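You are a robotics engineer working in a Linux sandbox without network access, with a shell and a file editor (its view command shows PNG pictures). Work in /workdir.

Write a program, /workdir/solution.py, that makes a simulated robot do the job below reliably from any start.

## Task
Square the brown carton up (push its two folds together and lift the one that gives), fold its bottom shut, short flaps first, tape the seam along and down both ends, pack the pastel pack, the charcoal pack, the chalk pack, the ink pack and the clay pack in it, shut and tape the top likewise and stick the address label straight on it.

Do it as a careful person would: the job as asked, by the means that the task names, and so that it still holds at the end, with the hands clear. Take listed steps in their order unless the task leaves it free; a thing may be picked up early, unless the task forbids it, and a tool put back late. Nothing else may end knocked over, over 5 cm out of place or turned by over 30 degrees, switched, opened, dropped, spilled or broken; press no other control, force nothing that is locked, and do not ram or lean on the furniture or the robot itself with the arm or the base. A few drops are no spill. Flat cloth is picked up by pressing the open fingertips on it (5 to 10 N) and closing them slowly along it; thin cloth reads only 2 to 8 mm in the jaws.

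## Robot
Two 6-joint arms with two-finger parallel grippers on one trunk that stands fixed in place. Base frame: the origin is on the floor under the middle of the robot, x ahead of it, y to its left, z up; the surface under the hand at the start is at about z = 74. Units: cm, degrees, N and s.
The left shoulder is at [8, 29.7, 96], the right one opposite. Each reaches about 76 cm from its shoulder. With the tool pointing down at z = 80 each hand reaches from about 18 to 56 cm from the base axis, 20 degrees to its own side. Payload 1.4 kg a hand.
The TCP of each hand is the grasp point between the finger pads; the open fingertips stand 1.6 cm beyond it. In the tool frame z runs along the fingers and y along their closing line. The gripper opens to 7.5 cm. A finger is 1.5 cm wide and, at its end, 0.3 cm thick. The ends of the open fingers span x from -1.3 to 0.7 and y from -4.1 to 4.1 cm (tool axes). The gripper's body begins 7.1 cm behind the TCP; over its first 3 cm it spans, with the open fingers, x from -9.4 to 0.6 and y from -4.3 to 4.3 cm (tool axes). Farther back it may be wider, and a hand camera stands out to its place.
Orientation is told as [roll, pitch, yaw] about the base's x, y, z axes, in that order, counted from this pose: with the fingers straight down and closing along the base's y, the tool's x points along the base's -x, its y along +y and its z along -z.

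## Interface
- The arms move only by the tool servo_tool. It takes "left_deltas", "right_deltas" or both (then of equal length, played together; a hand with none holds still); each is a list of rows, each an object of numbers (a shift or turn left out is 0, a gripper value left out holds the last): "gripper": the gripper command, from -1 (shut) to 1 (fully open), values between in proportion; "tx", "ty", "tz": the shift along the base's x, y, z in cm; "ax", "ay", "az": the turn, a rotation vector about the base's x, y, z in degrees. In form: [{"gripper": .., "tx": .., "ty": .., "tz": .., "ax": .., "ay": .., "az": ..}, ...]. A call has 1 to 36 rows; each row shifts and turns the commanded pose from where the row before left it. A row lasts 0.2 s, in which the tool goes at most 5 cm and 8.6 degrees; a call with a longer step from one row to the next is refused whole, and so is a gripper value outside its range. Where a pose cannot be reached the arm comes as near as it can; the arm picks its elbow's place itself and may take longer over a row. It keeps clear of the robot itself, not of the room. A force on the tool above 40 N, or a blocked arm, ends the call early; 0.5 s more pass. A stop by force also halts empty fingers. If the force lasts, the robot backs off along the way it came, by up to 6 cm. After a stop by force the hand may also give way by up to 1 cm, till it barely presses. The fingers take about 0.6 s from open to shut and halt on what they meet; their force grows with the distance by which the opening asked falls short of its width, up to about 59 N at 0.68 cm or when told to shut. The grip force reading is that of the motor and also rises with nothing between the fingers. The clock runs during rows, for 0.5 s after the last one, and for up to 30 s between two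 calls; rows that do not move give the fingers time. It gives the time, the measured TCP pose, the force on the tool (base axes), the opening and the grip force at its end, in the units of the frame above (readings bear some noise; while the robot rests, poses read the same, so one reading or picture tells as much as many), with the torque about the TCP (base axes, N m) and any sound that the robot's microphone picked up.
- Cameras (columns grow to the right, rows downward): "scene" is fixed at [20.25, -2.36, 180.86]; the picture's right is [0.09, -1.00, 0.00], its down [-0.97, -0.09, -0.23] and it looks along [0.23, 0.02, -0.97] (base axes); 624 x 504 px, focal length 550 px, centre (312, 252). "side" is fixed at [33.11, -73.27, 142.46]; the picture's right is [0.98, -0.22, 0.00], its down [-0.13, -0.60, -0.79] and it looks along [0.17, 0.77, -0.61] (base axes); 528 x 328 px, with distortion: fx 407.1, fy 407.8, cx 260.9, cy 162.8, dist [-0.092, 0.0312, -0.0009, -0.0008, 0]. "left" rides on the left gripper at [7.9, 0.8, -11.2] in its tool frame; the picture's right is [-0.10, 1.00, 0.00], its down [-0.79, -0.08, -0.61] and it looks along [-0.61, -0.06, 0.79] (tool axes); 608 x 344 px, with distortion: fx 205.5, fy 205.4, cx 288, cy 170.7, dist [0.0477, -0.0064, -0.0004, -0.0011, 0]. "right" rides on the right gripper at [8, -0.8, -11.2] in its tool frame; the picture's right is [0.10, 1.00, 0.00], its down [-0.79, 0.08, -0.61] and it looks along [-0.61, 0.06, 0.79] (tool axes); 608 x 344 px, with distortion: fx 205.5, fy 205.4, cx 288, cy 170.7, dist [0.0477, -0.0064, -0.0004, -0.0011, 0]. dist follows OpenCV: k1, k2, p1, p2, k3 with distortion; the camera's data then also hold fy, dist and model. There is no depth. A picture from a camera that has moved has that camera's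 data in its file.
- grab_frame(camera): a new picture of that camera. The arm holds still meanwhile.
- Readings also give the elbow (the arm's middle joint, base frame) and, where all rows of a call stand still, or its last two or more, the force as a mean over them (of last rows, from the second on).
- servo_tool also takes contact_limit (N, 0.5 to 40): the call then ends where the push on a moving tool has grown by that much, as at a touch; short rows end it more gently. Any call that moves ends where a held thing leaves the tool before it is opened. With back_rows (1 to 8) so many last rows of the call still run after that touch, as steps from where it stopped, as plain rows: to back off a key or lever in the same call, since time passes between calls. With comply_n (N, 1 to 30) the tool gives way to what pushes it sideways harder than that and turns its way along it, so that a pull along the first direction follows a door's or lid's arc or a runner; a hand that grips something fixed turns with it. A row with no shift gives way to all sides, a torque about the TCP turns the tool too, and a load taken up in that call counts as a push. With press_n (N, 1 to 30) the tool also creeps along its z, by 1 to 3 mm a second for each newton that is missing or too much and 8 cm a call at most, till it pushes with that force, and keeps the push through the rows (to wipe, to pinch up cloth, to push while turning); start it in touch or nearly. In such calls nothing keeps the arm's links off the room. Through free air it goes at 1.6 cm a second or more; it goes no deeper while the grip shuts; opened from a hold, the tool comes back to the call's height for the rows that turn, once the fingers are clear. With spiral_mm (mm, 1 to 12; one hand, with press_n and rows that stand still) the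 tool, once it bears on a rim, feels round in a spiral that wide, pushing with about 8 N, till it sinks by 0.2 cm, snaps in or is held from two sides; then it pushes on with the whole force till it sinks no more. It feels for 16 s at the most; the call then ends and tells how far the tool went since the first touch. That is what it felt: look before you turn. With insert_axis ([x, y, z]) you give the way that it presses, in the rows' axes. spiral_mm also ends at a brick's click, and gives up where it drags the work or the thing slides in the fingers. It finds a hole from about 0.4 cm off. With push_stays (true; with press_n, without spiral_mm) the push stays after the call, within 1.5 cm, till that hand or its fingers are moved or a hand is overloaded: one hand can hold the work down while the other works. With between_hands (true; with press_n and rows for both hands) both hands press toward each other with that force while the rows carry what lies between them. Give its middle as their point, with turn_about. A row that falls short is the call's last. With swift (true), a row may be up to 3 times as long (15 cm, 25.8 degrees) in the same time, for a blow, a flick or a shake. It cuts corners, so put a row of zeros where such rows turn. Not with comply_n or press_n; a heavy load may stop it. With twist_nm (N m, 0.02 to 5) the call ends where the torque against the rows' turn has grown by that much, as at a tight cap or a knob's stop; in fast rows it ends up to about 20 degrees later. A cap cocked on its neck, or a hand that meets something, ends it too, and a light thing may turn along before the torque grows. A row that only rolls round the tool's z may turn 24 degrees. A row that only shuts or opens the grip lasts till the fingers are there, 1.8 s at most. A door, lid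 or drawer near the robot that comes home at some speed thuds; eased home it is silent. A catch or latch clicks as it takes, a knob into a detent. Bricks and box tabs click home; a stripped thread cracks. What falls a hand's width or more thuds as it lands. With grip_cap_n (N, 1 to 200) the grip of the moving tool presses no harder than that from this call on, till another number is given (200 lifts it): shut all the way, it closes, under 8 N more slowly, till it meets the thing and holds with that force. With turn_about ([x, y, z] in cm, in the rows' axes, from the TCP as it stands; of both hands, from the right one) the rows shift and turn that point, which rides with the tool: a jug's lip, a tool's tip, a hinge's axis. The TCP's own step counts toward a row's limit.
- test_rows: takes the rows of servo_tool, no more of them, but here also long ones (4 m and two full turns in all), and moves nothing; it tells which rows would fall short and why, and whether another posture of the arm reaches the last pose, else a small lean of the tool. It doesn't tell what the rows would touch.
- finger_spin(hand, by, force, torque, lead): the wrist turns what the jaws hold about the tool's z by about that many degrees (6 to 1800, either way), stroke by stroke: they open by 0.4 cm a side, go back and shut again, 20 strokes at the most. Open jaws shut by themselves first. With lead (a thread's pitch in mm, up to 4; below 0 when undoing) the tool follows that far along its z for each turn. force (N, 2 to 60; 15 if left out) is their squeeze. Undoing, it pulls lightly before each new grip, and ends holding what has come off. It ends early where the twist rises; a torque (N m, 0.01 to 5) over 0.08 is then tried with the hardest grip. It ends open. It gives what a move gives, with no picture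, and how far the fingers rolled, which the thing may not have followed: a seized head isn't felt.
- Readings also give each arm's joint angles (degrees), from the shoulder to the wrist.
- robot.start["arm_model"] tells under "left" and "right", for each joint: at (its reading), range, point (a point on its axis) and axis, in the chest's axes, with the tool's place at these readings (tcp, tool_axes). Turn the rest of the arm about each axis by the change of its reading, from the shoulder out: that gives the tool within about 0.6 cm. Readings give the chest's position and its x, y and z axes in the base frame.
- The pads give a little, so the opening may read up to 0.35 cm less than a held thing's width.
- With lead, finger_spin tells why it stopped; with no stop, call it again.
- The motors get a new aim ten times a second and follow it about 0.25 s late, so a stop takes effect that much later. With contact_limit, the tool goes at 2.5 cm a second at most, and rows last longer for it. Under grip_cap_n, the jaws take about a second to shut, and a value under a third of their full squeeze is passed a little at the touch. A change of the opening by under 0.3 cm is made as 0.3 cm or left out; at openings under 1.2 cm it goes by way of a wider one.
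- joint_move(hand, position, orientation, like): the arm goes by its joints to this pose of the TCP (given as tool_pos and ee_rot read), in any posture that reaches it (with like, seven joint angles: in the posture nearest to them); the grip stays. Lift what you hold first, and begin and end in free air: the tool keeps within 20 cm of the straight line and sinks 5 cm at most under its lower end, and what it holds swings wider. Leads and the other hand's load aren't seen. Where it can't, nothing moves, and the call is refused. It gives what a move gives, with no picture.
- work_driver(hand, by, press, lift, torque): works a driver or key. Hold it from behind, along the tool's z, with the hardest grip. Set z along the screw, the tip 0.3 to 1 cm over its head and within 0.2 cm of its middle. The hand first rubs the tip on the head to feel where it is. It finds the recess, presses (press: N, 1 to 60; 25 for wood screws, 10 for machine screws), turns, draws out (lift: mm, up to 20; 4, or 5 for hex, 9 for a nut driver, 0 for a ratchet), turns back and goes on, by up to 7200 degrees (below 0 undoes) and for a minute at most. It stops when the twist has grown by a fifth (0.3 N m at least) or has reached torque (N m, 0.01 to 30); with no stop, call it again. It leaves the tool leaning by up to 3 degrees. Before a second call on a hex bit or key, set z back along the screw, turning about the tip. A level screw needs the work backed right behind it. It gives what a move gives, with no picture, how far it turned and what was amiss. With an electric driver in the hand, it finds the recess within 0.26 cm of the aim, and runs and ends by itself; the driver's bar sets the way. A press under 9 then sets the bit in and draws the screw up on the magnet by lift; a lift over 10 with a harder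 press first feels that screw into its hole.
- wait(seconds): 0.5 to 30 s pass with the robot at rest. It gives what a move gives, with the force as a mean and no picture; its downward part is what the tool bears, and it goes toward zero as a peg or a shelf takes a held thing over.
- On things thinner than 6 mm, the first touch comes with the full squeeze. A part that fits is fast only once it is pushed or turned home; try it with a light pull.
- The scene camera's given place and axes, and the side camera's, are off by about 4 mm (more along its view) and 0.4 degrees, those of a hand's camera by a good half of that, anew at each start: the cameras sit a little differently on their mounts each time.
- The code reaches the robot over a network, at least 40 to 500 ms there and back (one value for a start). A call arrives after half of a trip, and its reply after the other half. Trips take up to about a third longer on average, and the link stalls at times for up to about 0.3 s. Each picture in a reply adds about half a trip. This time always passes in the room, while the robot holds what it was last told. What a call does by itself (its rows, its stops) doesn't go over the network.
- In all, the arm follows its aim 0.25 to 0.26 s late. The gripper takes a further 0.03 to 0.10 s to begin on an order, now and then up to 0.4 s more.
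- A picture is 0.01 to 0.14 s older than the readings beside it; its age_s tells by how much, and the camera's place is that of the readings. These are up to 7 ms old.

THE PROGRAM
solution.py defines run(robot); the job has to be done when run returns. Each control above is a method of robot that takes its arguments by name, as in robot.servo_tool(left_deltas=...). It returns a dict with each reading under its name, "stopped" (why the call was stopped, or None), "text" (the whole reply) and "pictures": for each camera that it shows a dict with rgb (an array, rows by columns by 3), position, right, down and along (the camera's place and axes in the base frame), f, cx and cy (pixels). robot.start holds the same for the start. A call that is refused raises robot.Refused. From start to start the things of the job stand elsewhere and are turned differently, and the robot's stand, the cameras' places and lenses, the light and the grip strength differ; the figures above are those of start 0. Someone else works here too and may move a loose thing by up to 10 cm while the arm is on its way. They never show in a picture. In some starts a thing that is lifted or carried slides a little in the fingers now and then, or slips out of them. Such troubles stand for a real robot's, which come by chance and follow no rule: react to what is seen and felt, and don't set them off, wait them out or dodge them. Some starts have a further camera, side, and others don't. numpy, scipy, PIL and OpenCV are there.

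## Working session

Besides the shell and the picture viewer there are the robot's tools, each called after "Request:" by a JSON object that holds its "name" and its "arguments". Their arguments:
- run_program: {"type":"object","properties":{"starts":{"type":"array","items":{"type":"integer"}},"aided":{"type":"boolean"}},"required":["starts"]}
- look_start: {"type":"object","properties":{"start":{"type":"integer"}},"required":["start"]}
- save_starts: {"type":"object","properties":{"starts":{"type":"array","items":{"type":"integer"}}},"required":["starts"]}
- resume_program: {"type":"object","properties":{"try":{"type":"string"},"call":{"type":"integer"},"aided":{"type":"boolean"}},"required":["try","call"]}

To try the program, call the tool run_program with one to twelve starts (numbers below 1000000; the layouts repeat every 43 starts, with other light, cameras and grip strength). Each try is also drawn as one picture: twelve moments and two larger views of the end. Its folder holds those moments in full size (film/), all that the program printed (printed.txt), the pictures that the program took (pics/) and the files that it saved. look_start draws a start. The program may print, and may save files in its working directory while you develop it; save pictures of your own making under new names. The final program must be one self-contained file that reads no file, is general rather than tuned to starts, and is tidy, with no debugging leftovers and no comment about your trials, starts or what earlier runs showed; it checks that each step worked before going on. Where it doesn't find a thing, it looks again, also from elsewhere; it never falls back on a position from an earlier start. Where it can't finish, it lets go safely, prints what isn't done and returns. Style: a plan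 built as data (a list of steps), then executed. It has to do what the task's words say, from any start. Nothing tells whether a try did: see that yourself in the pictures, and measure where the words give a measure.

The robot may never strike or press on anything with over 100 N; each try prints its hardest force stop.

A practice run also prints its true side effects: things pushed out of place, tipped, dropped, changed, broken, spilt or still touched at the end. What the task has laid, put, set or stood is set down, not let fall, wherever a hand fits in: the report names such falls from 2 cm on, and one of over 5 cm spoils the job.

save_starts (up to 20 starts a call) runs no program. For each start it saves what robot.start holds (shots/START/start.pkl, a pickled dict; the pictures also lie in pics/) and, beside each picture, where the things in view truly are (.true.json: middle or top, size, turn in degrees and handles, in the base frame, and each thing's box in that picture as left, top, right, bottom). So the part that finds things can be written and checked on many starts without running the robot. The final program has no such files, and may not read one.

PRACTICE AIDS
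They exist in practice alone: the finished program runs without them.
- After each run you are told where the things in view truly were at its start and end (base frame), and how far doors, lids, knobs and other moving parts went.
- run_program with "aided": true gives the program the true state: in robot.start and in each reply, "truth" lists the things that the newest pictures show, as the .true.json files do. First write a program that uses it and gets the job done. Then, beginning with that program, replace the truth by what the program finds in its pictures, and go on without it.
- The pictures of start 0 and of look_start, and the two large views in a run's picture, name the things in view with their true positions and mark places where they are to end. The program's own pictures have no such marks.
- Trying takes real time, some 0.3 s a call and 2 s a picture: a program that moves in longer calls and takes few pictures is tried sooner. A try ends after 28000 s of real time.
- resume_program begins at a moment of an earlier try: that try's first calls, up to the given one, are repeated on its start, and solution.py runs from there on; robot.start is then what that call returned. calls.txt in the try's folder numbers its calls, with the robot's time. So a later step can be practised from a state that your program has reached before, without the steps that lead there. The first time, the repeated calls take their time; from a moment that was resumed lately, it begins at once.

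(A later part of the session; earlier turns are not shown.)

```bash
cd /workdir; cat parts/p4*.py parts/p5*.py
```

```text
# ---------------------------------------------------------------- looking round

TIP = vec(0, 0, 1.6)
PARKED = {"left": (vec(11, 11, 99), turn(Z, -80) @ DOWN), "right": (vec(11, -47, 99), turn(Z, -80) @ DOWN)}
ASIDE = (vec(30, 28, 97), turn(Z, -40) @ DOWN)
# Joint angles, the same for both arms: high ones to search from, and unlike ones that show how far the joints are off.
LOOKOUTS = np.array([(0, 0, 82, 86, 90, 0), (25, 12, 72, 84, 90, -5), (15, -18, 100, 84, 90, 35)])
POSTURES = np.array([(-7, 41, 75, 75, 38, 0), (8, 17, 103, 34, 62, 67), (43, 24, 84, 55, 72, 89), (55, 25, 92, 68, 117, 41),
                     (20, 7, 117, 46, 91, 37), (34, -4, 134, 25, 113, -20), (29, 12, 112, 65, 95, -75), (21, 31, 77, 61, 91, -35)])
LASTING_ERRORS, PASSING_ERRORS = vec(1.5, 1.5, 1.5, 2.5, 2.5, 2.5, 1.2, 1.2, 0.8), vec(0.25, 0.25, 0.25, 0.6, 0.6, 0.5, 0.1, 0.1, 0.1)


def leaning(towards, lean, roll=0):
    """Tool axes with the fingers leant from straight down towards a heading; unrolled, the camera is underneath."""
    return turn(Z, towards) @ turn(Y, -lean) @ DOWN @ turn(Z, roll)


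def margin(hand, *poses):
    return inverse(hand, *stacked(poses))[1].min()


def footprint(place, size, z=TABLE + 1):
    """Points that cover a thing's outline at a height."""
    return on(place, [(x * size[0], y * size[1], 0) for x in np.linspace(-0.5, 0.5, 5) for y in (-0.5, 0, 0.5)], z)


class Job(Rig):
    """The robot with what it knows of the things."""

    def __init__(self, robot):
        super().__init__(robot)
        self.front, self.work, self.places = None, None, {}
        self.crease, self.flaps, self.grasp, self.anchors = BOTTOM_UP, dict.fromkeys(FLAPS, 0), None, set()
        self.solids["wall"] = block((50, 47, 110), (90, 5, 60))
        self.solids["things"] = block((60, 0, TABLE), (45, 70, 8))

    def picture(self, camera):
        return self.call("grab_frame", camera=camera)["pictures"][camera]

    def view(self, camera="scene"):
        picture = self.picture(camera)
        return View(picture, self, compose(self.pose(camera), undo(self.read_pose(camera))) if camera in SIDE else UNMOVED)

    def views(self, name):
        """Looks at a thing: first as the arms are, then with them out of the way, then from elsewhere."""
        yield self.view()
        self.park(*[hand for hand in SIDE if not len(self.load[hand])])
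        yield self.view()
        if "side" in self.robot.start["pictures"]:
            yield self.view("side")
        hand = "right" if name in ("gun", "label") else "left"
        for q in LOOKOUTS:
            if not len(self.load[hand]) and self.clearance(hand, q) > 2:
                self.travel(hand, forward(hand, q)[:2], hold=2)
                yield self.view(hand)

    def park(self, *hands):
        for hand in hands:
            if norm(self.aim[hand][0] - PARKED[hand][0]) > 3:
                self.travel(hand, PARKED[hand])

    def room(self, hand, poses, width=0, ignore=()):
        """The least joint margin and the least gap of an arm at these poses."""
        q, margins = inverse(hand, *stacked(poses))
        return margins.min(), self.clearance(hand, q, width, ignore, other=False).min() if margins.min() > 0 else 0

    def gap(self, points, *ignore):
        return min(block_distance(solid, points).min() for name, solid in self.solids.items() if not name.startswith(("table", *ignore)))

    def note(self, name, place):
        """Keeps a thing's place, and its bulk as something to keep clear of."""
        self.places[name] = place
        if name in PACKS:
            self.solids[name] = standing(place, PACKS[name][1])
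        elif name == "flat":
            self.solids["carton"] = standing(place, (37.5, 25, 1.2))
        elif name == "tube":
            self.solids["carton"] = standing(place, (16.5, 25, 22.8))
        elif name == "carton":
            self.solids["carton"] = standing(place, (22.8, 15.8, self.crease + LID - TABLE + FLAP * cos(min(self.flaps.values()))))
        elif name == "label":
            self.solids["feeder"] = standing((*on(place, (2.6, 0, 0))[:2], place[2]), (12, 12, LABEL_Z - TABLE))
        elif name == "gun":
            self.solids["gun handle"] = standing((*on(place, (1, 0, 0))[:2], place[2]), (14, 2.4, 4.5))
            for yaw in (0, 60, 120):
                self.solids[f"gun roll {yaw}"] = standing((*on(place, ROLL)[:2], yaw), (9.8, 5.6, 5.6))
            self.solids["gun nose"] = standing((*on(place, (21, -2, 0))[:2], place[2]), (7.5, 5.5, 5.8))

    def forget(self, name):
        self.solids = {key: solid for key, solid in self.solids.items() if not key.startswith(name)}

    def on_table(self, spot):
        return self.front < spot[0] < self.front + 55 and -25 < spot[1] < 55 and all(
            block_distance(self.solids[name], at_height(spot, TABLE + 2)) > -1 for name in ("wall", "board", "carton") if name in self.solids)

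    def seek(self, view, name):
        """Looks for a thing in one picture, and notes it. Tells whether it was seen."""
        if name in PACKS:
            view.blank(*[(centre, rotation, half + 0.8) for key, (centre, rotation, half) in self.solids.items() if key.startswith(("feeder", "gun"))])
            place = find_pack(view, name, self.on_table)
        elif name == "tube":
            place = find_brown(view, tube_shape, self.places[name], 0.5)
        elif name == "carton":
            place = find_brown(view, lambda values: carton_shape(values, self.crease, self.flaps), self.places[name])
        elif name == "label":
            place = find_label(view)
        else:
            place = {"flat": find_flat, "gun": find_gun}[name](view, self.places.get(name))
        dbg(self, "seek", name, place)
        if place is not None:
            self.note(name, place)
        return place is not None

    def find(self, name):
        if not any(self.seek(view, name) for view in self.views(name)):
            raise Failed(f"the {name} is nowhere to be seen")
        return self.places[name]

    def seek_near(self, name):
        """Looks at a pack with the left hand's camera, else from elsewhere. Tells how far it is from where it was."""
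        known = self.places[name]
        place = find_pack(self.view("left"), name, around(known, 15))
        dbg(self, "seek near", name, place)
        if place is None:
            self.find(name)
            return np.inf
        self.note(name, place)
        return norm((place - known)[:2])

    def moved(self, name, by=1.5):
        """Looks again as the arms are, and tells whether a thing is no longer where it was."""
        known = self.places[name]
        return self.seek(self.view(), name) and max(norm((self.places[name] - known)[:2]), abs(self.places[name][2] - known[2]) / 5) > by


class Sighting:
    """A hand camera's picture, which tells how far the outlines of things on the mat lie from where they should."""

    def __init__(self, hand, pose, view):
        self.hand, self.view, self.q = hand, view, inverse(hand, *pose)[0]
        self.mount = compose(undo(pose), (view.origin, view.axes))
        mat, hidden = (view.colours == COLOURS.index("mat")).astype(np.uint8), view.colours == HIDDEN
        mat = cv2.morphologyEx(cv2.morphologyEx(mat, cv2.MORPH_OPEN, np.ones((3, 3))), cv2.MORPH_CLOSE, np.ones((3, 3)))
        hidden[[0, -1]] = hidden[:, [0, -1]] = True
        mat = mat[tuple(distance_transform_edt(hidden, return_indices=True)[1])] > 0
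        self.inside = cv2.GaussianBlur(np.where(mat, distance_transform_edt(mat) - 0.5, 0.5 - distance_transform_edt(~mat)), (0, 0), 1)
        self.free = distance_transform_edt(~hidden)

    def sample(self, image, points, errors):
        """A picture's values at points, for an arm with these errors."""
        self.view.origin, self.view.axes = compose(truly(self.hand, self.q, errors), self.mount)
        return map_coordinates(image, self.view.project(points).T[::-1], order=1, mode="nearest")

    def misses(self, solids, errors):
        """How far inside the mat the solids' outlines lie, in pixels, and how that grows with each error."""
        parts = [corners(solid) for solid in solids]
        points = np.vstack([np.linspace(part[i], part[i ^ bit], int(norm(part[i] - part[i ^ bit]) / 1.2) + 2)[1:-1]
                            for part in parts for i in range(8) for bit in (1, 2, 4) if i & bit])
        points = points[(self.sample(self.free, points, errors) > 3) & (self.view.depth(points) > 3)]
        points = points[self.sample(cv2.distanceTransform(self.view.outline(parts), cv2.DIST_L2, 3), points, errors) < 1.1]
        slopes = [self.sample(self.inside, points, errors + step) - self.sample(self.inside, points, errors - step) for step in np.eye(9) / 10]
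        return self.sample(self.inside, points, errors), 5 * np.array(slopes).T


def fit_errors(sightings, flat, packs):
    """How far an arm's joints and place are off, and the share of the outlines that then fits.

    Each posture has errors of its own besides, from play and sag.
    """
    spread = np.r_[LASTING_ERRORS, np.tile(PASSING_ERRORS, len(sightings))]
    values, pick = np.zeros(len(spread)), np.eye(len(spread)).reshape(-1, 9, len(spread))
    for scale in np.geomspace(12, 1, 16):
        normal, pull, fitting = np.diag(spread ** -2), -values / spread ** 2, []
        for each, mix in zip(sightings, pick[0] + pick[1:]):
            misses, slopes = each.misses(flat + packs * int(scale < 6), mix @ values)
            weighted = (slopes @ mix).T / (1 + (misses / scale) ** 2) ** 2 / (2 * scale) ** 2
            normal, pull = normal + weighted @ slopes @ mix, pull - weighted @ misses
            fitting += list(abs(misses) < 2)
        values += np.linalg.solve(normal, pull)
    return values[:9], sum(fitting) / max(len(fitting), 200)


def calibrate(job, hand):
    """Looks at the things in several postures, and so learns where a hand truly is."""
    sightings = []
    for q in POSTURES:
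        job.travel(hand, forward(hand, q)[:2], width=0, hold=2)
        picture = job.picture(hand)
        sightings.append(Sighting(hand, job.read_pose(hand), View(picture, job)))
    job.park(hand)
    errors, fitting = fit_errors(sightings, flat_panels(job.places["flat"]), [job.solids[name] for name in PACKS])
    dbg(job, "errors", errors, 100 * fitting)
    if job.moved("flat", 0.8) or fitting < 0.35:
        raise Failed(f"the {hand} hand's pictures do not agree with the scene camera's")
    job.errors[hand] = errors
    job.aim[hand] = job.corrected(hand, job.asked[hand])


def choose_work_place(job):
    """The spot where the carton can turn freely, in good reach and with room for the gun's nose at its right end."""
    def cost(spot):
        outline = np.vstack([footprint((*spot, yaw), (22.8, 15.8)) for yaw in (90, 120, TAPING_YAW)])
        nose = on((*spot, TAPING_YAW), [(s, 0, 5) for s in (-14, -17)], TABLE)
        return (norm((spot - (40.5, 0)) * (1, 0.7)) + 4 * max(0, job.front + 9.5 - spot[0])
                + 4 * max(0, 2 - job.gap(outline, "carton", "mount", "gun", *PACKS)) + 4 * max(0, 3 - job.gap(nose, "carton", "gun", *PACKS)))

    return min((vec(x, y) for x in np.arange(39, 44, 0.5) for y in np.arange(-2, 2.6, 0.5)), key=cost)


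def survey(job):
    """Finds the room and all the things."""
    job.park(*SIDE)
    view = job.view()
    job.front, solids = find_room(view)
    job.solids.update(solids)
    for name in [name for name in ("flat", "label", "gun", *PACKS) if not job.seek(view, name)]:
        job.find(name)
    job.forget("things")
    job.places["gun home"], job.work = job.places["gun"], choose_work_place(job)
    dbg(job, "work", job.work, job.front)


# ---------------------------------------------------------------- squaring the carton and standing it up

JAWS = 3.5
SHUT_TIP, OUTER_TIP = vec(-0.3, 0, 1.6), vec(-0.3, JAWS / 2, 1.6)
LYING_YAW, FOLDING_YAW, TAPING_YAW = 100, 105, 153


def fold_axes(hand, yaw, lean, pitch=0):
    return turn(Z, yaw - 90) @ turn(X, -lean * SIDE[hand]) @ turn(Y, -pitch) @ DOWN


def notch(angle):
    """Where a corner of this angle lies between the half open fingers."""
    return vec(-0.3, 0, 1.6 - JAWS / 2 * cos(angle / 2) / sin(angle / 2))


def beside_folds(place, aside, up):
    along, across = axes(place)
    middle = at_height(place, TABLE + up) + aside * across
    return {hand: placing(SHUT_TIP, middle + 20 * side * along, fold_axes(hand, place[2], 32 * (side > 0))) for hand, side in SIDE.items()}


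def reach_folds(job):
    """Sets the shut fingertips on the table beside the two folds. Tells how far from their middle they are."""
    def mark(aside):
        rooms = [job.room(hand, [pose, shifted(pose, 4 * Z)], 0, ("table", "carton"))
                 for hand, pose in beside_folds(job.places["flat"], aside, 0).items()]
        return sum(min(joints, 10) / 3 + 2 * min(gap, 1.2) for joints, gap in rooms) - 0.15 * abs(aside)

    for _ in range(3):
        aside = max(np.arange(-3.5, 3.6, 0.5), key=mark)
        for hand, pose in beside_folds(job.places["flat"], aside, 7).items():
            job.travel(hand, pose, width=0, hold=1)
        if not job.moved("flat"):
            break
    for up, speed in ((2, 1.2), (-0.6, 0.3)):
        job.follow({hand: [shifted(pose, job.aim[hand][0] - job.pose(hand)[0])]
                    for hand, pose in beside_folds(job.places["flat"], aside, up).items()}, speed, hold=1)
    dbg(job, "touch", aside, mark(aside), [job.spot(hand, SHUT_TIP) for hand in SIDE], job.force("left"), job.force("right"))
    if max(job.spot(hand, SHUT_TIP)[2] for hand in SIDE) > TABLE + 1.5:
        raise Failed("a fingertip found no room beside its fold")
    return aside


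class Folds:
    """Pushes the flat carton's folds together between a fingertip of each hand."""

    def __init__(self, job, spot):
        self.job, self.spots, self.yaw = job, {"left": spot, "right": SHUT_TIP}, job.places["flat"][2]
        self.along = axes(job.places["flat"])[0]
        self.left = self.tip("left")
        self.right = at_height(self.left - 37.4 * self.along, self.tip("right")[2] + 0.1)

    def tip(self, hand):
        return self.job.spot(hand, self.spots[hand])

    def squeeze(self, force, lean, tilt=0, down=0):
        """Pushes with the left fold lifted to a tilt, and tells how far apart the fingertips are."""
        left = self.left - 37 * (1 - cos(tilt)) * self.along + 37 * sin(tilt) * Z
        push = force * unit(self.right - left)
        self.job.follow({"left": [bearing("left", self.spots["left"], left, fold_axes("left", self.yaw, lean), push - down * Z)],
                         "right": [self.pusher(-push)]}, speed=1, spin=3, hold=1)
        return norm(self.tip("left") - self.tip("right"))

    def pusher(self, force):
        return bearing("right", SHUT_TIP, self.right, fold_axes("right", self.yaw, 0), force - Z)

    def buckle(self, lean, down):
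        """Pushes ever harder while lifting the left fold. Tells whether it gave."""
        self.job.line("right", self.pusher(3 * self.along), speed=1, hold=1)
        gaps = [self.squeeze(7, lean, down=down)]
        dbg(self.job, "height", self.tip("left")[2] - self.left[2])
        self.left, self.right = self.tip("left"), self.tip("right")
        for force in range(8, 27, 3):
            gaps.append(self.squeeze(force, lean + 25, 18))
            if gaps[-1] < max(gaps) - 1:
                break
        dbg(self.job, "gaps", force, vec(*gaps), "truth")
        return 1 < max(gaps) - gaps[-1] < 3.5

    def lay_down(self, lean):
        self.squeeze(5, lean + 25, 18)
        self.left, self.right = self.left - 2 * self.along, self.right - 2 * self.along
        self.squeeze(4, lean, 1)
        self.left, self.right = self.left + 1.2 * self.along + 0.3 * Z, self.right - 0.8 * self.along
        self.squeeze(0, lean, 1)


def raise_tip(job, height):
    level = job.pose("left")[0][2] + height
    for _ in range(10):
        if level - job.pose("left")[0][2] > 0.07:
            job.shift("left", Z * min(level - job.pose("left")[0][2] + 0.15, 0.5), hold=1)


def loosen(job, height):
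    """Makes the creases give for the first time: a fingertip at this height has to meet the left fold at its very hinge."""
    raise_tip(job, height)
    folds = Folds(job, SHUT_TIP)
    gave = folds.buckle(32, 0 if height else 2)
    folds.lay_down(32)
    return gave


def straddle_fold(job, floor):
    """Brings the left hand's half open fingers over the left fold, the outer one just over the table."""
    tip, yaw = job.spot("left", SHUT_TIP), job.places["flat"][2]
    over, down = (placing(OUTER_TIP, at_height(tip, floor + up), fold_axes("left", yaw, 15)) for up in (3, 0.2))
    job.line("left", shifted(job.aim["left"], 3 * Z), over, width=JAWS, hold=2)
    job.line("left", shifted(down, job.aim["left"][0] - job.pose("left")[0]), speed=0.5, hold=1)
    job.settle("left", down[0], 0.15)
    dbg(job, "straddled", job.spot("left", OUTER_TIP)[2] - floor, "truth")


def open_up(job, aside):
    """Opens the buckled carton while sliding it to the work place, and bends its creases so far that it stays square."""
    start, first = at_height(job.spot("right", SHUT_TIP), TABLE + 1), job.places["flat"][2]
    along, across = axes((0, 0, LYING_YAW))
    end = at_height(job.work, TABLE + 1) - 6 * along + aside * across
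    pitch = np.clip(2 * (job.work[0] - 34), 0, 25)

    def wall(yaw, angle):
        return cos(angle) * axes((0, 0, yaw))[0] + sin(angle) * Z

    def left(foot, yaw, angle, seat, push=None, out=0):
        corner = foot + 15.3 * wall(yaw, 0) + (22.2 + out) * wall(yaw, angle) + 0.2 * Z
        force = min(12, 0.15 * norm(foot - corner) / sin(angle)) * unit(foot - corner) if push is None else push * wall(yaw, angle + 90)
        share = min(1, (angle - 35) / 45)
        force = force - seat * wall(yaw, angle)
        spot = (1 - share) * OUTER_TIP + share * notch(angle)
        return bearing("left", spot, corner, fold_axes("left", yaw, min(60, 90 - angle / 2), pitch * share), force), force

    def pusher(foot, yaw, lean, force):
        return bearing("right", SHUT_TIP, foot, fold_axes("right", yaw, lean), force * wall(yaw, 0))

    def cage(angle, back=0):
        corner = foot + 22.2 * wall(LYING_YAW, angle) + (0.2 + out / 2) * Z
        return backed(placing(notch(162 - 0.8 * angle) + 0.5 * Z, corner, fold_axes("right", LYING_YAW, 18 + 0.3 * angle, pitch)), back)

    for angle, share, lean in ((50, 0.2, 4), (65, 0.6, 15), (80, 1, 28)):
        foot, yaw = start + share * (end - start), first + share * (LYING_YAW - first)
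        aim, force = left(foot, yaw, angle, 1)
        job.follow({"left": [aim], "right": [pusher(foot, yaw, lean, 1.5 - force @ wall(yaw, 0))]}, speed=1.5, spin=3)
        dbg(job, "opening", angle, "truth")
    foot = at_height(job.spot("right", SHUT_TIP), TABLE + 0.3)
    job.follow({"left": [left(foot, LYING_YAW, 86, 3, 1.5)[0]], "right": [pusher(foot, LYING_YAW, 30, 1.5)]})
    out = np.clip(norm(job.spot("left", notch(88)) - 0.2 * Z - foot - 15.3 * along) - 22.2, -1, 3)
    dbg(job, "upright", out, "truth")
    job.shift("right", 5 * Z - 6 * along, speed=2)
    job.line("right", cage(88, 7), width=JAWS)
    job.line("right", cage(88), speed=1.5)
    for angles, seat, push, rest in (((105, 122, 138), 3, 1.5, 20), ((120, 100, 84), 2, 0, 0.5)):
        job.follow({"left": [left(foot, LYING_YAW, angle, seat, push, out)[0] for angle in angles],
                    "right": [cage(angle) for angle in angles]}, speed=2, spin=4)
        job.wait(rest)
        dbg(job, "bent", "truth")
    job.follow({hand: [backed(job.aim[hand], 5)] for hand in SIDE}, speed=1.5, hold=2)
    job.note("tube", vec(*(foot + HALF_SHORT * along - aside * across)[:2], LYING_YAW))


def square(job):
    for height in (0, 0.3, 0.45):
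        job.find("flat")
        aside = reach_folds(job)
        floor = job.spot("left", SHUT_TIP)[2]
        if loosen(job, height):
            straddle_fold(job, floor)
            folds = Folds(job, OUTER_TIP)
            if folds.buckle(15, 0):
                open_up(job, aside)
                job.find("tube")
                return
            folds.lay_down(15)
        job.follow({hand: [shifted(job.aim[hand], 7 * Z)] for hand in SIDE})
    raise Failed("neither fold gave")


def flap_pinch(centre, yaw, tipped, lead, depth=5):
    """The pose that holds the upper short flap of the lying carton when that is tipped up by an angle."""
    body = turn(Z, yaw) @ turn(Y, tipped)
    flap = body @ turn(Y, lead)
    return placing(TIP, centre + body @ vec(-4.7, 0.5, 11) - (FLAP - depth) * flap[:, 0], flap @ turn(Z, -32) @ frame(X, Y))


def stand_up(job):
    """Takes the carton by a bottom flap and stands it on its top flaps."""
    def entering(depth, lead, up):
        point, rotation = flap_pinch(centre, yaw, 0, 0, depth)
        return placing(TIP, point + rotation @ TIP + up * Z, turn(turn(Z, yaw) @ Y, lead) @ rotation)

    job.park("right")
    for _ in range(3):
        place = job.places["tube"]
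        centre, yaw = at_height(place, 85.3) + HALF_LONG * 2 * cos(place[3]) * axes(place)[0], place[2] - 90
        job.travel("left", entering(-3, 22, 2), width=OPEN, hold=1)
        if not job.moved("tube", 2.5):
            break
    job.line("left", entering(5, 14, 0.5), speed=1.5, hold=1)
    job.grip("left", 0)
    dbg(job, "pinched", job.width("left"), "truth")
    if not 0.1 < job.width("left") < 1:
        raise Failed("the fingers missed the flap")
    keys, path = [vec(0, yaw, *centre, 14)], []
    for tipped, towards, share in ((16, max(yaw, 0), 0), (45, 28, 0.6), (60, 52, 1), (72, 72, 1), (88, FOLDING_YAW, 1)):
        keys.append(vec(tipped, towards, *(centre[:2] + share * (job.work - centre[:2])), 77 + 12.5 * sin(tipped) + HALF_LONG * cos(tipped),
                        max(26 * sin(tipped) - 11 * cos(tipped), 6)))
        for key in np.linspace(*keys[-2:], int(np.abs(keys[-1] - keys[-2])[:2].max() / 4) + 2)[1:]:
            path.append(flap_pinch(key[2:5], key[1], key[0], key[5]))
    job.line("left", *path, hold=2)
    stood = at_height(job.work, 86.4)
    job.line("left", flap_pinch(stood + 0.2 * Z, FOLDING_YAW, 90, 8), flap_pinch(stood, FOLDING_YAW, 90, 0), speed=1, spin=3, hold=1)
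    job.grip("left", 3.75)
    job.line("left", flap_pinch(stood, FOLDING_YAW, 90, 0, -3), speed=2, hold=1)
    job.note("carton", vec(*job.work, FOLDING_YAW))
    job.find("carton")
```

```bash
cd /workdir; cat parts/p6*.py parts/p7*.py
```

```text
# ---------------------------------------------------------------- the flaps

FACE, REACH = vec(0.4, 0, 1.6), 5.8


def other(hand):
    return "right" if hand == "left" else "left"


def short_grip(job, depth):
    """The left hand's pose on the upright short flap at its end."""
    along, across = axes(job.places["carton"])
    rotation = frame(sin(28) * across - cos(28) * Z, -across)
    point = at_height(job.places["carton"], job.crease + 3) + HALF_LONG * along + 0.5 * across
    return backed(placing(TIP, point, rotation), (4.5 - depth) / cos(28))


def long_grip(job, depth):
    """The right hand's pose on the upright near long flap."""
    along, across = axes(job.places["carton"])
    lean = 44 - 1.3 * depth
    point = at_height(job.places["carton"], job.crease + 7.85 - depth) + (0.6 * depth - 9.7) * along - HALF_SHORT * across
    return placing(TIP, point, frame(sin(lean) * along - cos(lean) * Z, -along))


def hold_flap(job, hand, grip):
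    """Holds the carton still by an upright flap."""
    if hand in job.anchors:
        return
    if not job.anchors:
        job.find("carton")
    for _ in range(3):
        job.travel(hand, grip(job, -2), width=5, hold=1)
        if job.anchors or not job.moved("carton"):
            break
    job.line(hand, shifted(grip(job, 4.5), job.aim[hand][0] - job.pose(hand)[0]), speed=2, hold=1)
    job.settle(hand, grip(job, 4.5)[0], 0.3, 1)
    job.grip(hand, 0, grip_cap_n=200)
    dbg(job, "hold", hand, job.width(hand), "truth")
    if not 0.1 < job.width(hand) < 1:
        raise Failed("the fingers missed the flap")
    job.anchors.add(hand)


def leave_flap(job, hand, grip):
    if hand in job.anchors:
        job.grip(hand, 5)
        job.line(hand, grip(job, -2))
        job.anchors.remove(hand)


class Bender:
    """Pushes a flap over with shut fingertips while the other hand holds the carton still."""

    def __init__(self, job, hand, name):
        self.job, self.hand, self.name, self.drift = job, hand, name, 0 * Z
        self.along, self.across = axes(job.places["carton"])
        self.end, self.short = SIDE[hand] * self.along, name in SIDE
        self.out, self.edge = (self.end, self.across) if self.short else (SIDE[hand] * self.across, self.end)
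        self.hinge = at_height(job.places["carton"], job.crease) + (HALF_LONG * self.out if self.short else HALF_SHORT * self.out + 0.35 * Z)

    def flap(self, angle):
        return cos(angle) * Z - sin(angle) * self.out

    def contact(self, angle):
        """The tool's axes, the spot of it that touches, its distance from the flap's middle plane, and its place along the crease."""
        if self.short:
            lean, spin = np.interp(angle, (0, 60, 80, 100, 130, 160), (28, 34, 38, 40, 28, 12)), np.interp(angle, (15, 60), (0, 90))
            rotation = turn(self.along, -10) @ frame(-sin(lean) * self.end - cos(lean) * Z, sin(spin) * self.end - cos(spin) * self.across)
            return rotation, vec(0.4 * sin(spin), 0, 1.6), 0.3, 0
        tilt = np.interp(angle, (0, 90), (25, 5)) * (1 if self.hand == "left" else -0.3)
        rotation = turn(self.along, -tilt) @ frame(-sin(46) * self.end - cos(46) * Z, self.end)
        return rotation, FACE, np.interp(angle, (0, 35), (1.3, 0.4)), np.interp(angle, (30, 90), (0.5, 3.8))

    def aim(self, angle, force=0, off=0, radius=REACH, aside=0, held_as=None):
        rotation, spot, distance, place = self.contact(angle if held_as is None else held_as)
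        point = self.hinge + self.drift + radius * self.flap(angle) - (distance + off) * self.flap(angle + 90) + (place + aside) * self.edge
        return bearing(self.hand, spot, point, rotation, force * self.flap(angle + 90))

    def feel(self, expected):
        """The flap's angle, and how far the fingertips are from the crease and from their place along it."""
        _, spot, distance, place = self.contact(expected)
        arm = self.job.spot(self.hand, spot) + distance * self.flap(expected + 90) - self.hinge - self.drift
        return np.degrees(np.arctan2(-arm @ self.out, arm[2])), np.hypot(arm @ self.out, arm[2]), arm @ self.edge - place

    def bend(self, until):
        """Tells whether the flap got to this angle."""
        job, hand, anchor = self.job, self.hand, other(self.hand)
        rest, origin = job.aim[anchor], job.pose(anchor)[0]
        job.travel(hand, self.aim(0, off=2.5), width=0, hold=1)
        job.settle(hand, self.aim(0, off=2.5)[0], 0.3, 1)
        lag = job.aim[hand][0] - self.aim(0, off=2.5)[0]
        radius, aside, force, steps = REACH + lag[2], lag @ self.edge, 6, [(0, 0), (15, 3.5), (25, 6)]
        for _ in range(24):
            job.follow({hand: [self.aim(angle, push, 0, radius, aside) for angle, push in steps],
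                        anchor: [pushing(anchor, rest, 0 * Z, 0.6 * push * cos(angle) * self.out) for angle, push in steps]}, speed=1.2, spin=5)
            self.drift, goal = (job.pose(anchor)[0] - origin) * (1, 1, 0), steps[-1][0]
            angle, reach, astray = self.feel(goal)
            angle = goal + wrap(angle - goal)
            dbg(job, self.name, round(goal), round(angle), reach, astray, force, radius, "truth")
            if angle > until or reach < 3.2:
                break
            force = np.clip(force + 0.12 * (goal + 6 - angle), 3, 12)
            radius, aside = np.clip(radius + 0.4 * (REACH - reach), 4.6, 7.2), np.clip(aside - 0.5 * astray, -1.5, 1.5)
            steps = [(min(angle + 10, until + 3), force)]
        job.line(anchor, rest)
        return angle if reach > 3.2 else 0

    def leave(self, angle):
        steps = [step for step in ((130, 0), (100, 0), (75, 1), (55, 2.5)) if step[0] < angle] + [(30, 5)]
        self.job.line(self.hand, *[self.aim(at, off=off, held_as=angle) for at, off in steps], speed=2)


def fold_short(job, hand):
    """Bends the short flap at a hand's end far into the carton, so that it springs back to level."""
    hold_flap(job, other(hand), long_grip if hand == "left" else short_grip)
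    leave_flap(job, hand, short_grip)
    bender = Bender(job, hand, hand)
    angle = bender.bend(154)
    job.wait(3)
    dbg(job, "bent", "truth")
    bender.leave(angle)
    job.flaps[hand] = 0.6 * angle
    if angle < 147:
        raise Failed(f"the {hand} short flap did not bend far enough")


def fold_longs(job):
    """Bends the far long flap flat and holds the carton by it while the near one is bent. They spring half way back."""
    hold_flap(job, "right", long_grip)
    far, near = Bender(job, "left", "far"), Bender(job, "right", "near")
    angle = far.bend(80)
    if angle > 70:
        job.line("left", far.aim(90, 16), speed=1.2, hold=2)
        leave_flap(job, "right", long_grip)
        near.drift = far.drift
        angle = near.bend(80)
        if angle > 70:
            job.line("right", near.aim(90, 12), speed=1.2)
            job.wait(6)
        dbg(job, "bent", "truth")
        near.leave(angle)
    far.leave(90)
    job.flaps.update(near=53, far=53)
    if angle <= 70:
        raise Failed("the long flaps jammed on the short ones")


# ---------------------------------------------------------------- moving the carton between two fingertips

PIVOT_Z = 82.6


class Ends:
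    """Holds the carton with shut fingertips on the middles of its end walls."""

    def __init__(self, job, lean, roll, force):
        self.job, self.lean, self.roll, self.force = job, lean, roll, force

    def pose(self, hand, place, z, swing, off=0):
        side = SIDE[hand]
        facing = axes((0, 0, min(place[2], 111 + 11 * side)))[0]
        rotation = turn(facing, -swing) @ leaning(heading(-side * facing), self.lean, -self.roll * side)
        return placing(TIP, at_height(place, z) + (11.7 + off) * side * axes(place)[0], rotation)

    def carry(self, places, z, swing, share=1, speed=1, spin=4, hold=1):
        self.job.follow({hand: [pushing(hand, self.pose(hand, place, z, swing), TIP, 0.45 * Z * (z > 88) - share * self.force * side * axes(place)[0])
                                for place in places] for hand, side in SIDE.items()}, speed, spin, hold=hold)

    def take(self, z, swing):
        for _ in range(3):
            for hand in SIDE:
                self.job.travel(hand, self.pose(hand, self.job.places["carton"], z, swing, 2.5), width=0, hold=1)
            if not self.job.moved("carton"):
                break
        place = self.job.places["carton"][:3]
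        for hand in SIDE:
            self.job.settle(hand, self.pose(hand, place, z, swing, 2.5)[0], 0.25, 1)
        for share in (0, 1):
            self.carry([place], z, swing, share, hold=share)
        return place

    def leave(self, place, z, swing):
        self.job.follow({hand: [self.pose(hand, place, z + up, swing, off) for up, off in ((0, 0), (0, 2.5), (3, 3))] for hand in SIDE}, speed=1.5)
        self.job.note("carton", place)


def steer(job, yaw):
    """Slides and turns the carton to the work place."""
    goal, z = vec(*job.work, yaw), job.crease - 2.5
    ends = Ends(job, np.interp(job.work[0], (41, 43.5), (50, 56)), 10, 5)
    for _ in range(3):
        error = job.find("carton")[:3] - goal
        if norm(error[:2]) < 2.5 and abs(error[2]) < 5:
            return
        ends.carry(np.linspace(ends.take(z, 10), goal, 6)[1:], z, 10, speed=1.2, hold=2)
        ends.leave(goal, z, 10)
    raise Failed("the carton would not turn")


def turn_over(job):
    """Lifts the carton by its ends, below its middle, so that its shut end swings down."""
    x, ends = max(min(job.work[0], 40), job.front + 9), Ends(job, 42, 70, 7)
    goal = vec(x - 1, max(job.work[1], 1.5 * (x - 40)), 90)
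    job.find("carton")
    ends.carry(np.linspace(ends.take(PIVOT_Z, 20), goal, 4)[1:], PIVOT_Z, 20, hold=0)
    for swing, hold in ((20, 1), (-20, 3), (0, 1)):
        ends.carry([goal], 90, swing, spin=5, hold=hold)
    dbg(job, "hung", "truth")
    ends.carry([goal], PIVOT_Z - 0.3, 0, speed=0.8)
    job.crease, job.flaps = UPRIGHT, dict.fromkeys(FLAPS, 0)
    ends.leave(goal, PIVOT_Z, 0)
    job.find("carton")


# ---------------------------------------------------------------- the tape gun; a grasp is the hand's pose in the gun's axes

PLAIN = (vec(1.5, 0, -0.8), DOWN)
REVERSED = (vec(5, 0, -0.8), turn(Y, -25) @ np.diag([1.0, -1.0, -1.0]))
GUN_BALLS = np.array([(*ROLL, 5.5), (23.3, -3, 1.3, 1.8), (23.3, -3, -1.3, 1.8), (19.5, 0, 0, 2.7)] + [(x, 0, 0, 1.5) for x in (-5, -2, 1, 4)])


def gun_grip(place, grasp, up=0):
    return compose((at_height(place, GUN_Z + up), turn(Z, place[2])), grasp)


def in_hand(grasp, points):
    return (points - grasp[0]) @ grasp[1]


def carrying(pose, grasp, weight=4.5, force=0 * Z):
    """The aim that makes up for the gun's weight and pushes its roller with a force."""
    loads = ((GUN_WEIGHT_AT, weight * Z), (ROLLER, force))
    q = sum(inverse("right", *pushing("right", pose, in_hand(grasp, spot), load))[0] for spot, load in loads) - inverse("right", *pose)[0]
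    return forward("right", np.clip(q, JOINT_LOW + 1, JOINT_HIGH - 1))[:2]


def take_gun(job, grasp):
    job.find("gun")
    for _ in range(3):
        known = job.places["gun"]
        job.travel("right", gun_grip(known, grasp, 6), width=6, hold=2)
        if not job.seek(job.view("right"), "gun"):
            job.seek(job.view(), "gun")
        if norm((job.places["gun"] - known)[:2]) < 2.5:
            break
    over, pose = (gun_grip(job.places["gun"], grasp, up) for up in (4, 0))
    if margin("right", over, pose) < 0:
        over, pose = (gun_grip((*job.places["gun"][:2], known[2]), grasp, up) for up in (4, 0))
    job.line("right", over, hold=1)
    job.settle("right", over[0], 0.3, 1)
    job.shift("right", -4 * Z, speed=1.5, hold=1)
    job.settle("right", pose[0], 0.25)
    job.grip("right", 0, grip_cap_n=200)
    dbg(job, "gun taken", job.width("right"), "truth")
    if not 1.7 < job.width("right") < 2.7:
        raise Failed("the fingers missed the gun's handle")
    job.forget("gun")
    job.grasp, job.load["right"] = grasp, np.c_[in_hand(grasp, GUN_BALLS[:, :3]), GUN_BALLS[:, 3]]
    job.line("right", *[carrying(shifted(pose, up * Z), grasp) for up in (2.5, 7)], speed=1.5)
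    dbg(job, "lifted", "gun")


def put_gun(job, place):
    job.travel("right", carrying(gun_grip(place, job.grasp, 7), job.grasp))
    job.line("right", carrying(gun_grip(place, job.grasp, 2.5), job.grasp), speed=1.5)
    job.line("right", gun_grip(place, job.grasp, 0.2), speed=0.6, hold=1)
    job.grip("right", 6)
    job.load["right"] = NO_LOAD
    job.note("gun", place)
    job.line("right", gun_grip(place, job.grasp, 7))


def choose_gun_place(job):
    """A place beside the work where the gun lies turned so far that the hand can take it either way round."""
    def cost(place):
        centres = on(place, GUN_BALLS[:, :3], GUN_Z)
        gap = min((block_distance(job.solids[name], centres) - GUN_BALLS[:, 3]).min() for name in ("cloth", "feeder"))
        gap = min(gap, (norm(centres[:, :2] - job.work) - GUN_BALLS[:, 3]).min() - 16, centres[0, 0] - job.front - 4, place[0] - job.front,
                  (block_distance(job.solids["carton"], centres) - GUN_BALLS[:, 3]).min() - 2.5)
        return 0.1 * norm((place - job.places["gun home"]) * (1, 1, 0.3)) + 3 * max(0, 3 - gap)

    def strain(place):
        rooms = [job.room("right", [gun_grip(place, grasp, up) for up in (0, 8)], 6, ("table", "gun")) for grasp in (PLAIN, REVERSED)]
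        return sum(0.5 * max(0, 14 - joints) + 3 * max(0, 1.5 - gap) for joints, gap in rooms)

    best, least = None, np.inf
    places = [vec(x, y, yaw) for x in range(20, 54, 2) for y in range(-52, -24, 2) for yaw in range(25, 95, 7)]
    for value, place in sorted(((cost(place), place) for place in places), key=lambda item: item[0]):
        if value < least and value + strain(place) < least:
            best, least = place, value + strain(place)
    dbg(job, "gun place", best, least, cost(best))
    return best


def turn_gun(job):
    """Lays the gun so that the hand can take it the way that taping needs."""
    job.places["gun rest"] = choose_gun_place(job)
    take_gun(job, PLAIN)
    put_gun(job, job.places["gun rest"])


def return_gun(job):
    home = job.places["gun home"]
    take_gun(job, PLAIN)
    put_gun(job, home)
    job.park("right")
    error = job.find("gun") - home
    if norm(error[:2]) > 3 or abs(wrap(error[2])) > 15:
        raise Failed("the gun is not back at its place")


def seam_pose(job, up, s=8.2):
    along = axes(job.places["carton"])[0]
    return placing(FACE, at_height(job.places["carton"], job.crease + LID + up) + s * along, frame(-sin(40) * along - cos(40) * Z, along))


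def hold_seam(job):
    """Presses both long flaps flat with the open fingers of the left hand."""
    for _ in range(3):
        job.travel("left", seam_pose(job, 8), width=OPEN, hold=1)
        if not job.moved("carton"):
            break
    job.line("left", seam_pose(job, 4.5), hold=1)
    job.settle("left", seam_pose(job, 4.5)[0])
    for up, force, width in ((3, 6, OPEN), (2, 10, 6), (1, 13, 4.5), (0, 18, 4)):
        job.line("left", pushing("left", seam_pose(job, up), FACE, -force * Z), width=width, speed=1)
    dbg(job, "seam", job.spot("left", FACE)[2] - job.crease - LID, "truth")
    if abs(job.spot("left", FACE)[2] - job.crease - LID) > 2:
        raise Failed("the long flaps would not lie flat")
    job.flaps = dict.fromkeys(FLAPS, 90)
    job.note("carton", job.places["carton"])
    job.moved("carton")


class Roller:
    """Guides the gun's roller in the plane of the seam: s along it from the carton's middle, up from the lid."""

    def __init__(self, job):
        self.job, self.aside = job, 0
        self.origin = at_height(job.places["carton"], job.crease + LID)
        self.along, self.across = axes(job.places["carton"])

    def aim(self, s, up, tilt, ahead=0, lift=0):
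        point = self.origin + s * self.along + up * Z + self.aside * self.across
        gun = placing(ROLLER, point, frame(-self.across, -cos(tilt) * self.along - sin(tilt) * Z))
        return carrying(compose(gun, REVERSED), REVERSED, 2.5, ahead * self.along + lift * Z)

    def go(self, *steps, speed=0.8):
        """Goes through steps of (s, up, the gun's tilt, force ahead, force up), and tells where the roller is."""
        self.job.line("right", *[self.aim(*step) for step in steps], speed=speed, spin=4)
        at = self.job.spot("right", in_hand(REVERSED, ROLLER)) - self.origin
        self.aside = np.clip(self.aside - 0.5 * at @ self.across, -2.5, 2.5)
        dbg(self.job, "roller", vec(*steps[-1]), vec(at @ self.along, at[2], at @ self.across), "roller")
        return at @ self.along, at[2]


def tape_up_first_end(job, roller):
    job.travel("right", roller.aim(-17.5, -2.5, 70), hold=2)
    low = -8.7 - roller.go((-17, -2.5, 70))[1]
    wall, up = roller.go((-16, low, 70), (-12.6, low, 70, 3), (-12.6, low, 70, 7))
    for height in np.arange(up + 2, 5, 1.2):
        s, up = roller.go((wall, height, 70, 5 if up < -2.5 else 3.5, 3))
        if s > wall + 1:
            break
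    roller.go((wall + 2.2, 1.2, 68, 0, -1), (wall + 2.2, 1.2, 68, 0, -5))
    for s in np.linspace(wall + 2.2, -4.5, 4)[1:]:
        roller.go((s, 1.2, 66, 0.5, -5))


def anchor_pose(job, up, aside=2.5):
    return placing(TIP, on(job.places["carton"], (-3, -aside, 0.4 + up), job.crease + LID), leaning(268, 62, -60))


def tape_down_second_end(job, roller):
    job.line("left", seam_pose(job, 0.3), seam_pose(job, 3, 10), seam_pose(job, 4, 15), speed=1.5)
    job.shift("left", vec(3, 14, 0))
    for s in (-1, 2.5, 6):
        roller.go((s, 1.2, 60 - 2 * s, 0.5, -5))
    job.travel("left", anchor_pose(job, 3), width=0, hold=1)
    job.settle("left", anchor_pose(job, 3)[0], 0.3, 1)
    job.line("left", anchor_pose(job, 0), pushing("left", anchor_pose(job, 0), TIP, -18 * Z), speed=0.9)
    edge, level = roller.go((7, 1.2, 38, 0, -5))
    for goal in np.arange(7.8, 17, 0.8):
        s, up = roller.go((goal, 1.2, 38, 0, -5))
        if up < level - 1:
            break
        edge = s
    roller.go((edge + 1.6, 1.2, 38))
    roller.go((edge + 0.9, 0, 38, -4), (edge + 0.9, 0, 38, -10))
    for up in (-2, -4, -5.5):
        roller.go((edge + 0.9, up, 38, -10))
    roller.go((edge + 0.9, -5.5, 55, -7))
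    roller.go((edge + 2.5, -5, 57))
    job.line("left", anchor_pose(job, 0), anchor_pose(job, 3, 6), speed=2)
    job.travel("left", ASIDE)
    roller.go((edge + 3, 4, 50), (edge - 3, 8, 45), speed=2)


def tape(job):
    take_gun(job, REVERSED)
    job.find("carton")
    hold_seam(job)
    roller = Roller(job)
    tape_up_first_end(job, roller)
    tape_down_second_end(job, roller)
    put_gun(job, job.places["gun rest"])
    place, view = job.find("carton"), job.view()
    lanes = [[footprint((*on(place, (s, 0, 0))[:2], place[2]), (4, 2), job.crease + LID)] for s in (-8, -4, 0, 4, 8)]
    shares = [view.share(lane, "orange") for lane in lanes]
    dbg(job, "tape", vec(*[share for share, _ in shares]), "truth")
    if any(share < 0.6 and count > 20 for share, count in shares):
        raise Failed("the tape does not cover the seam")
```

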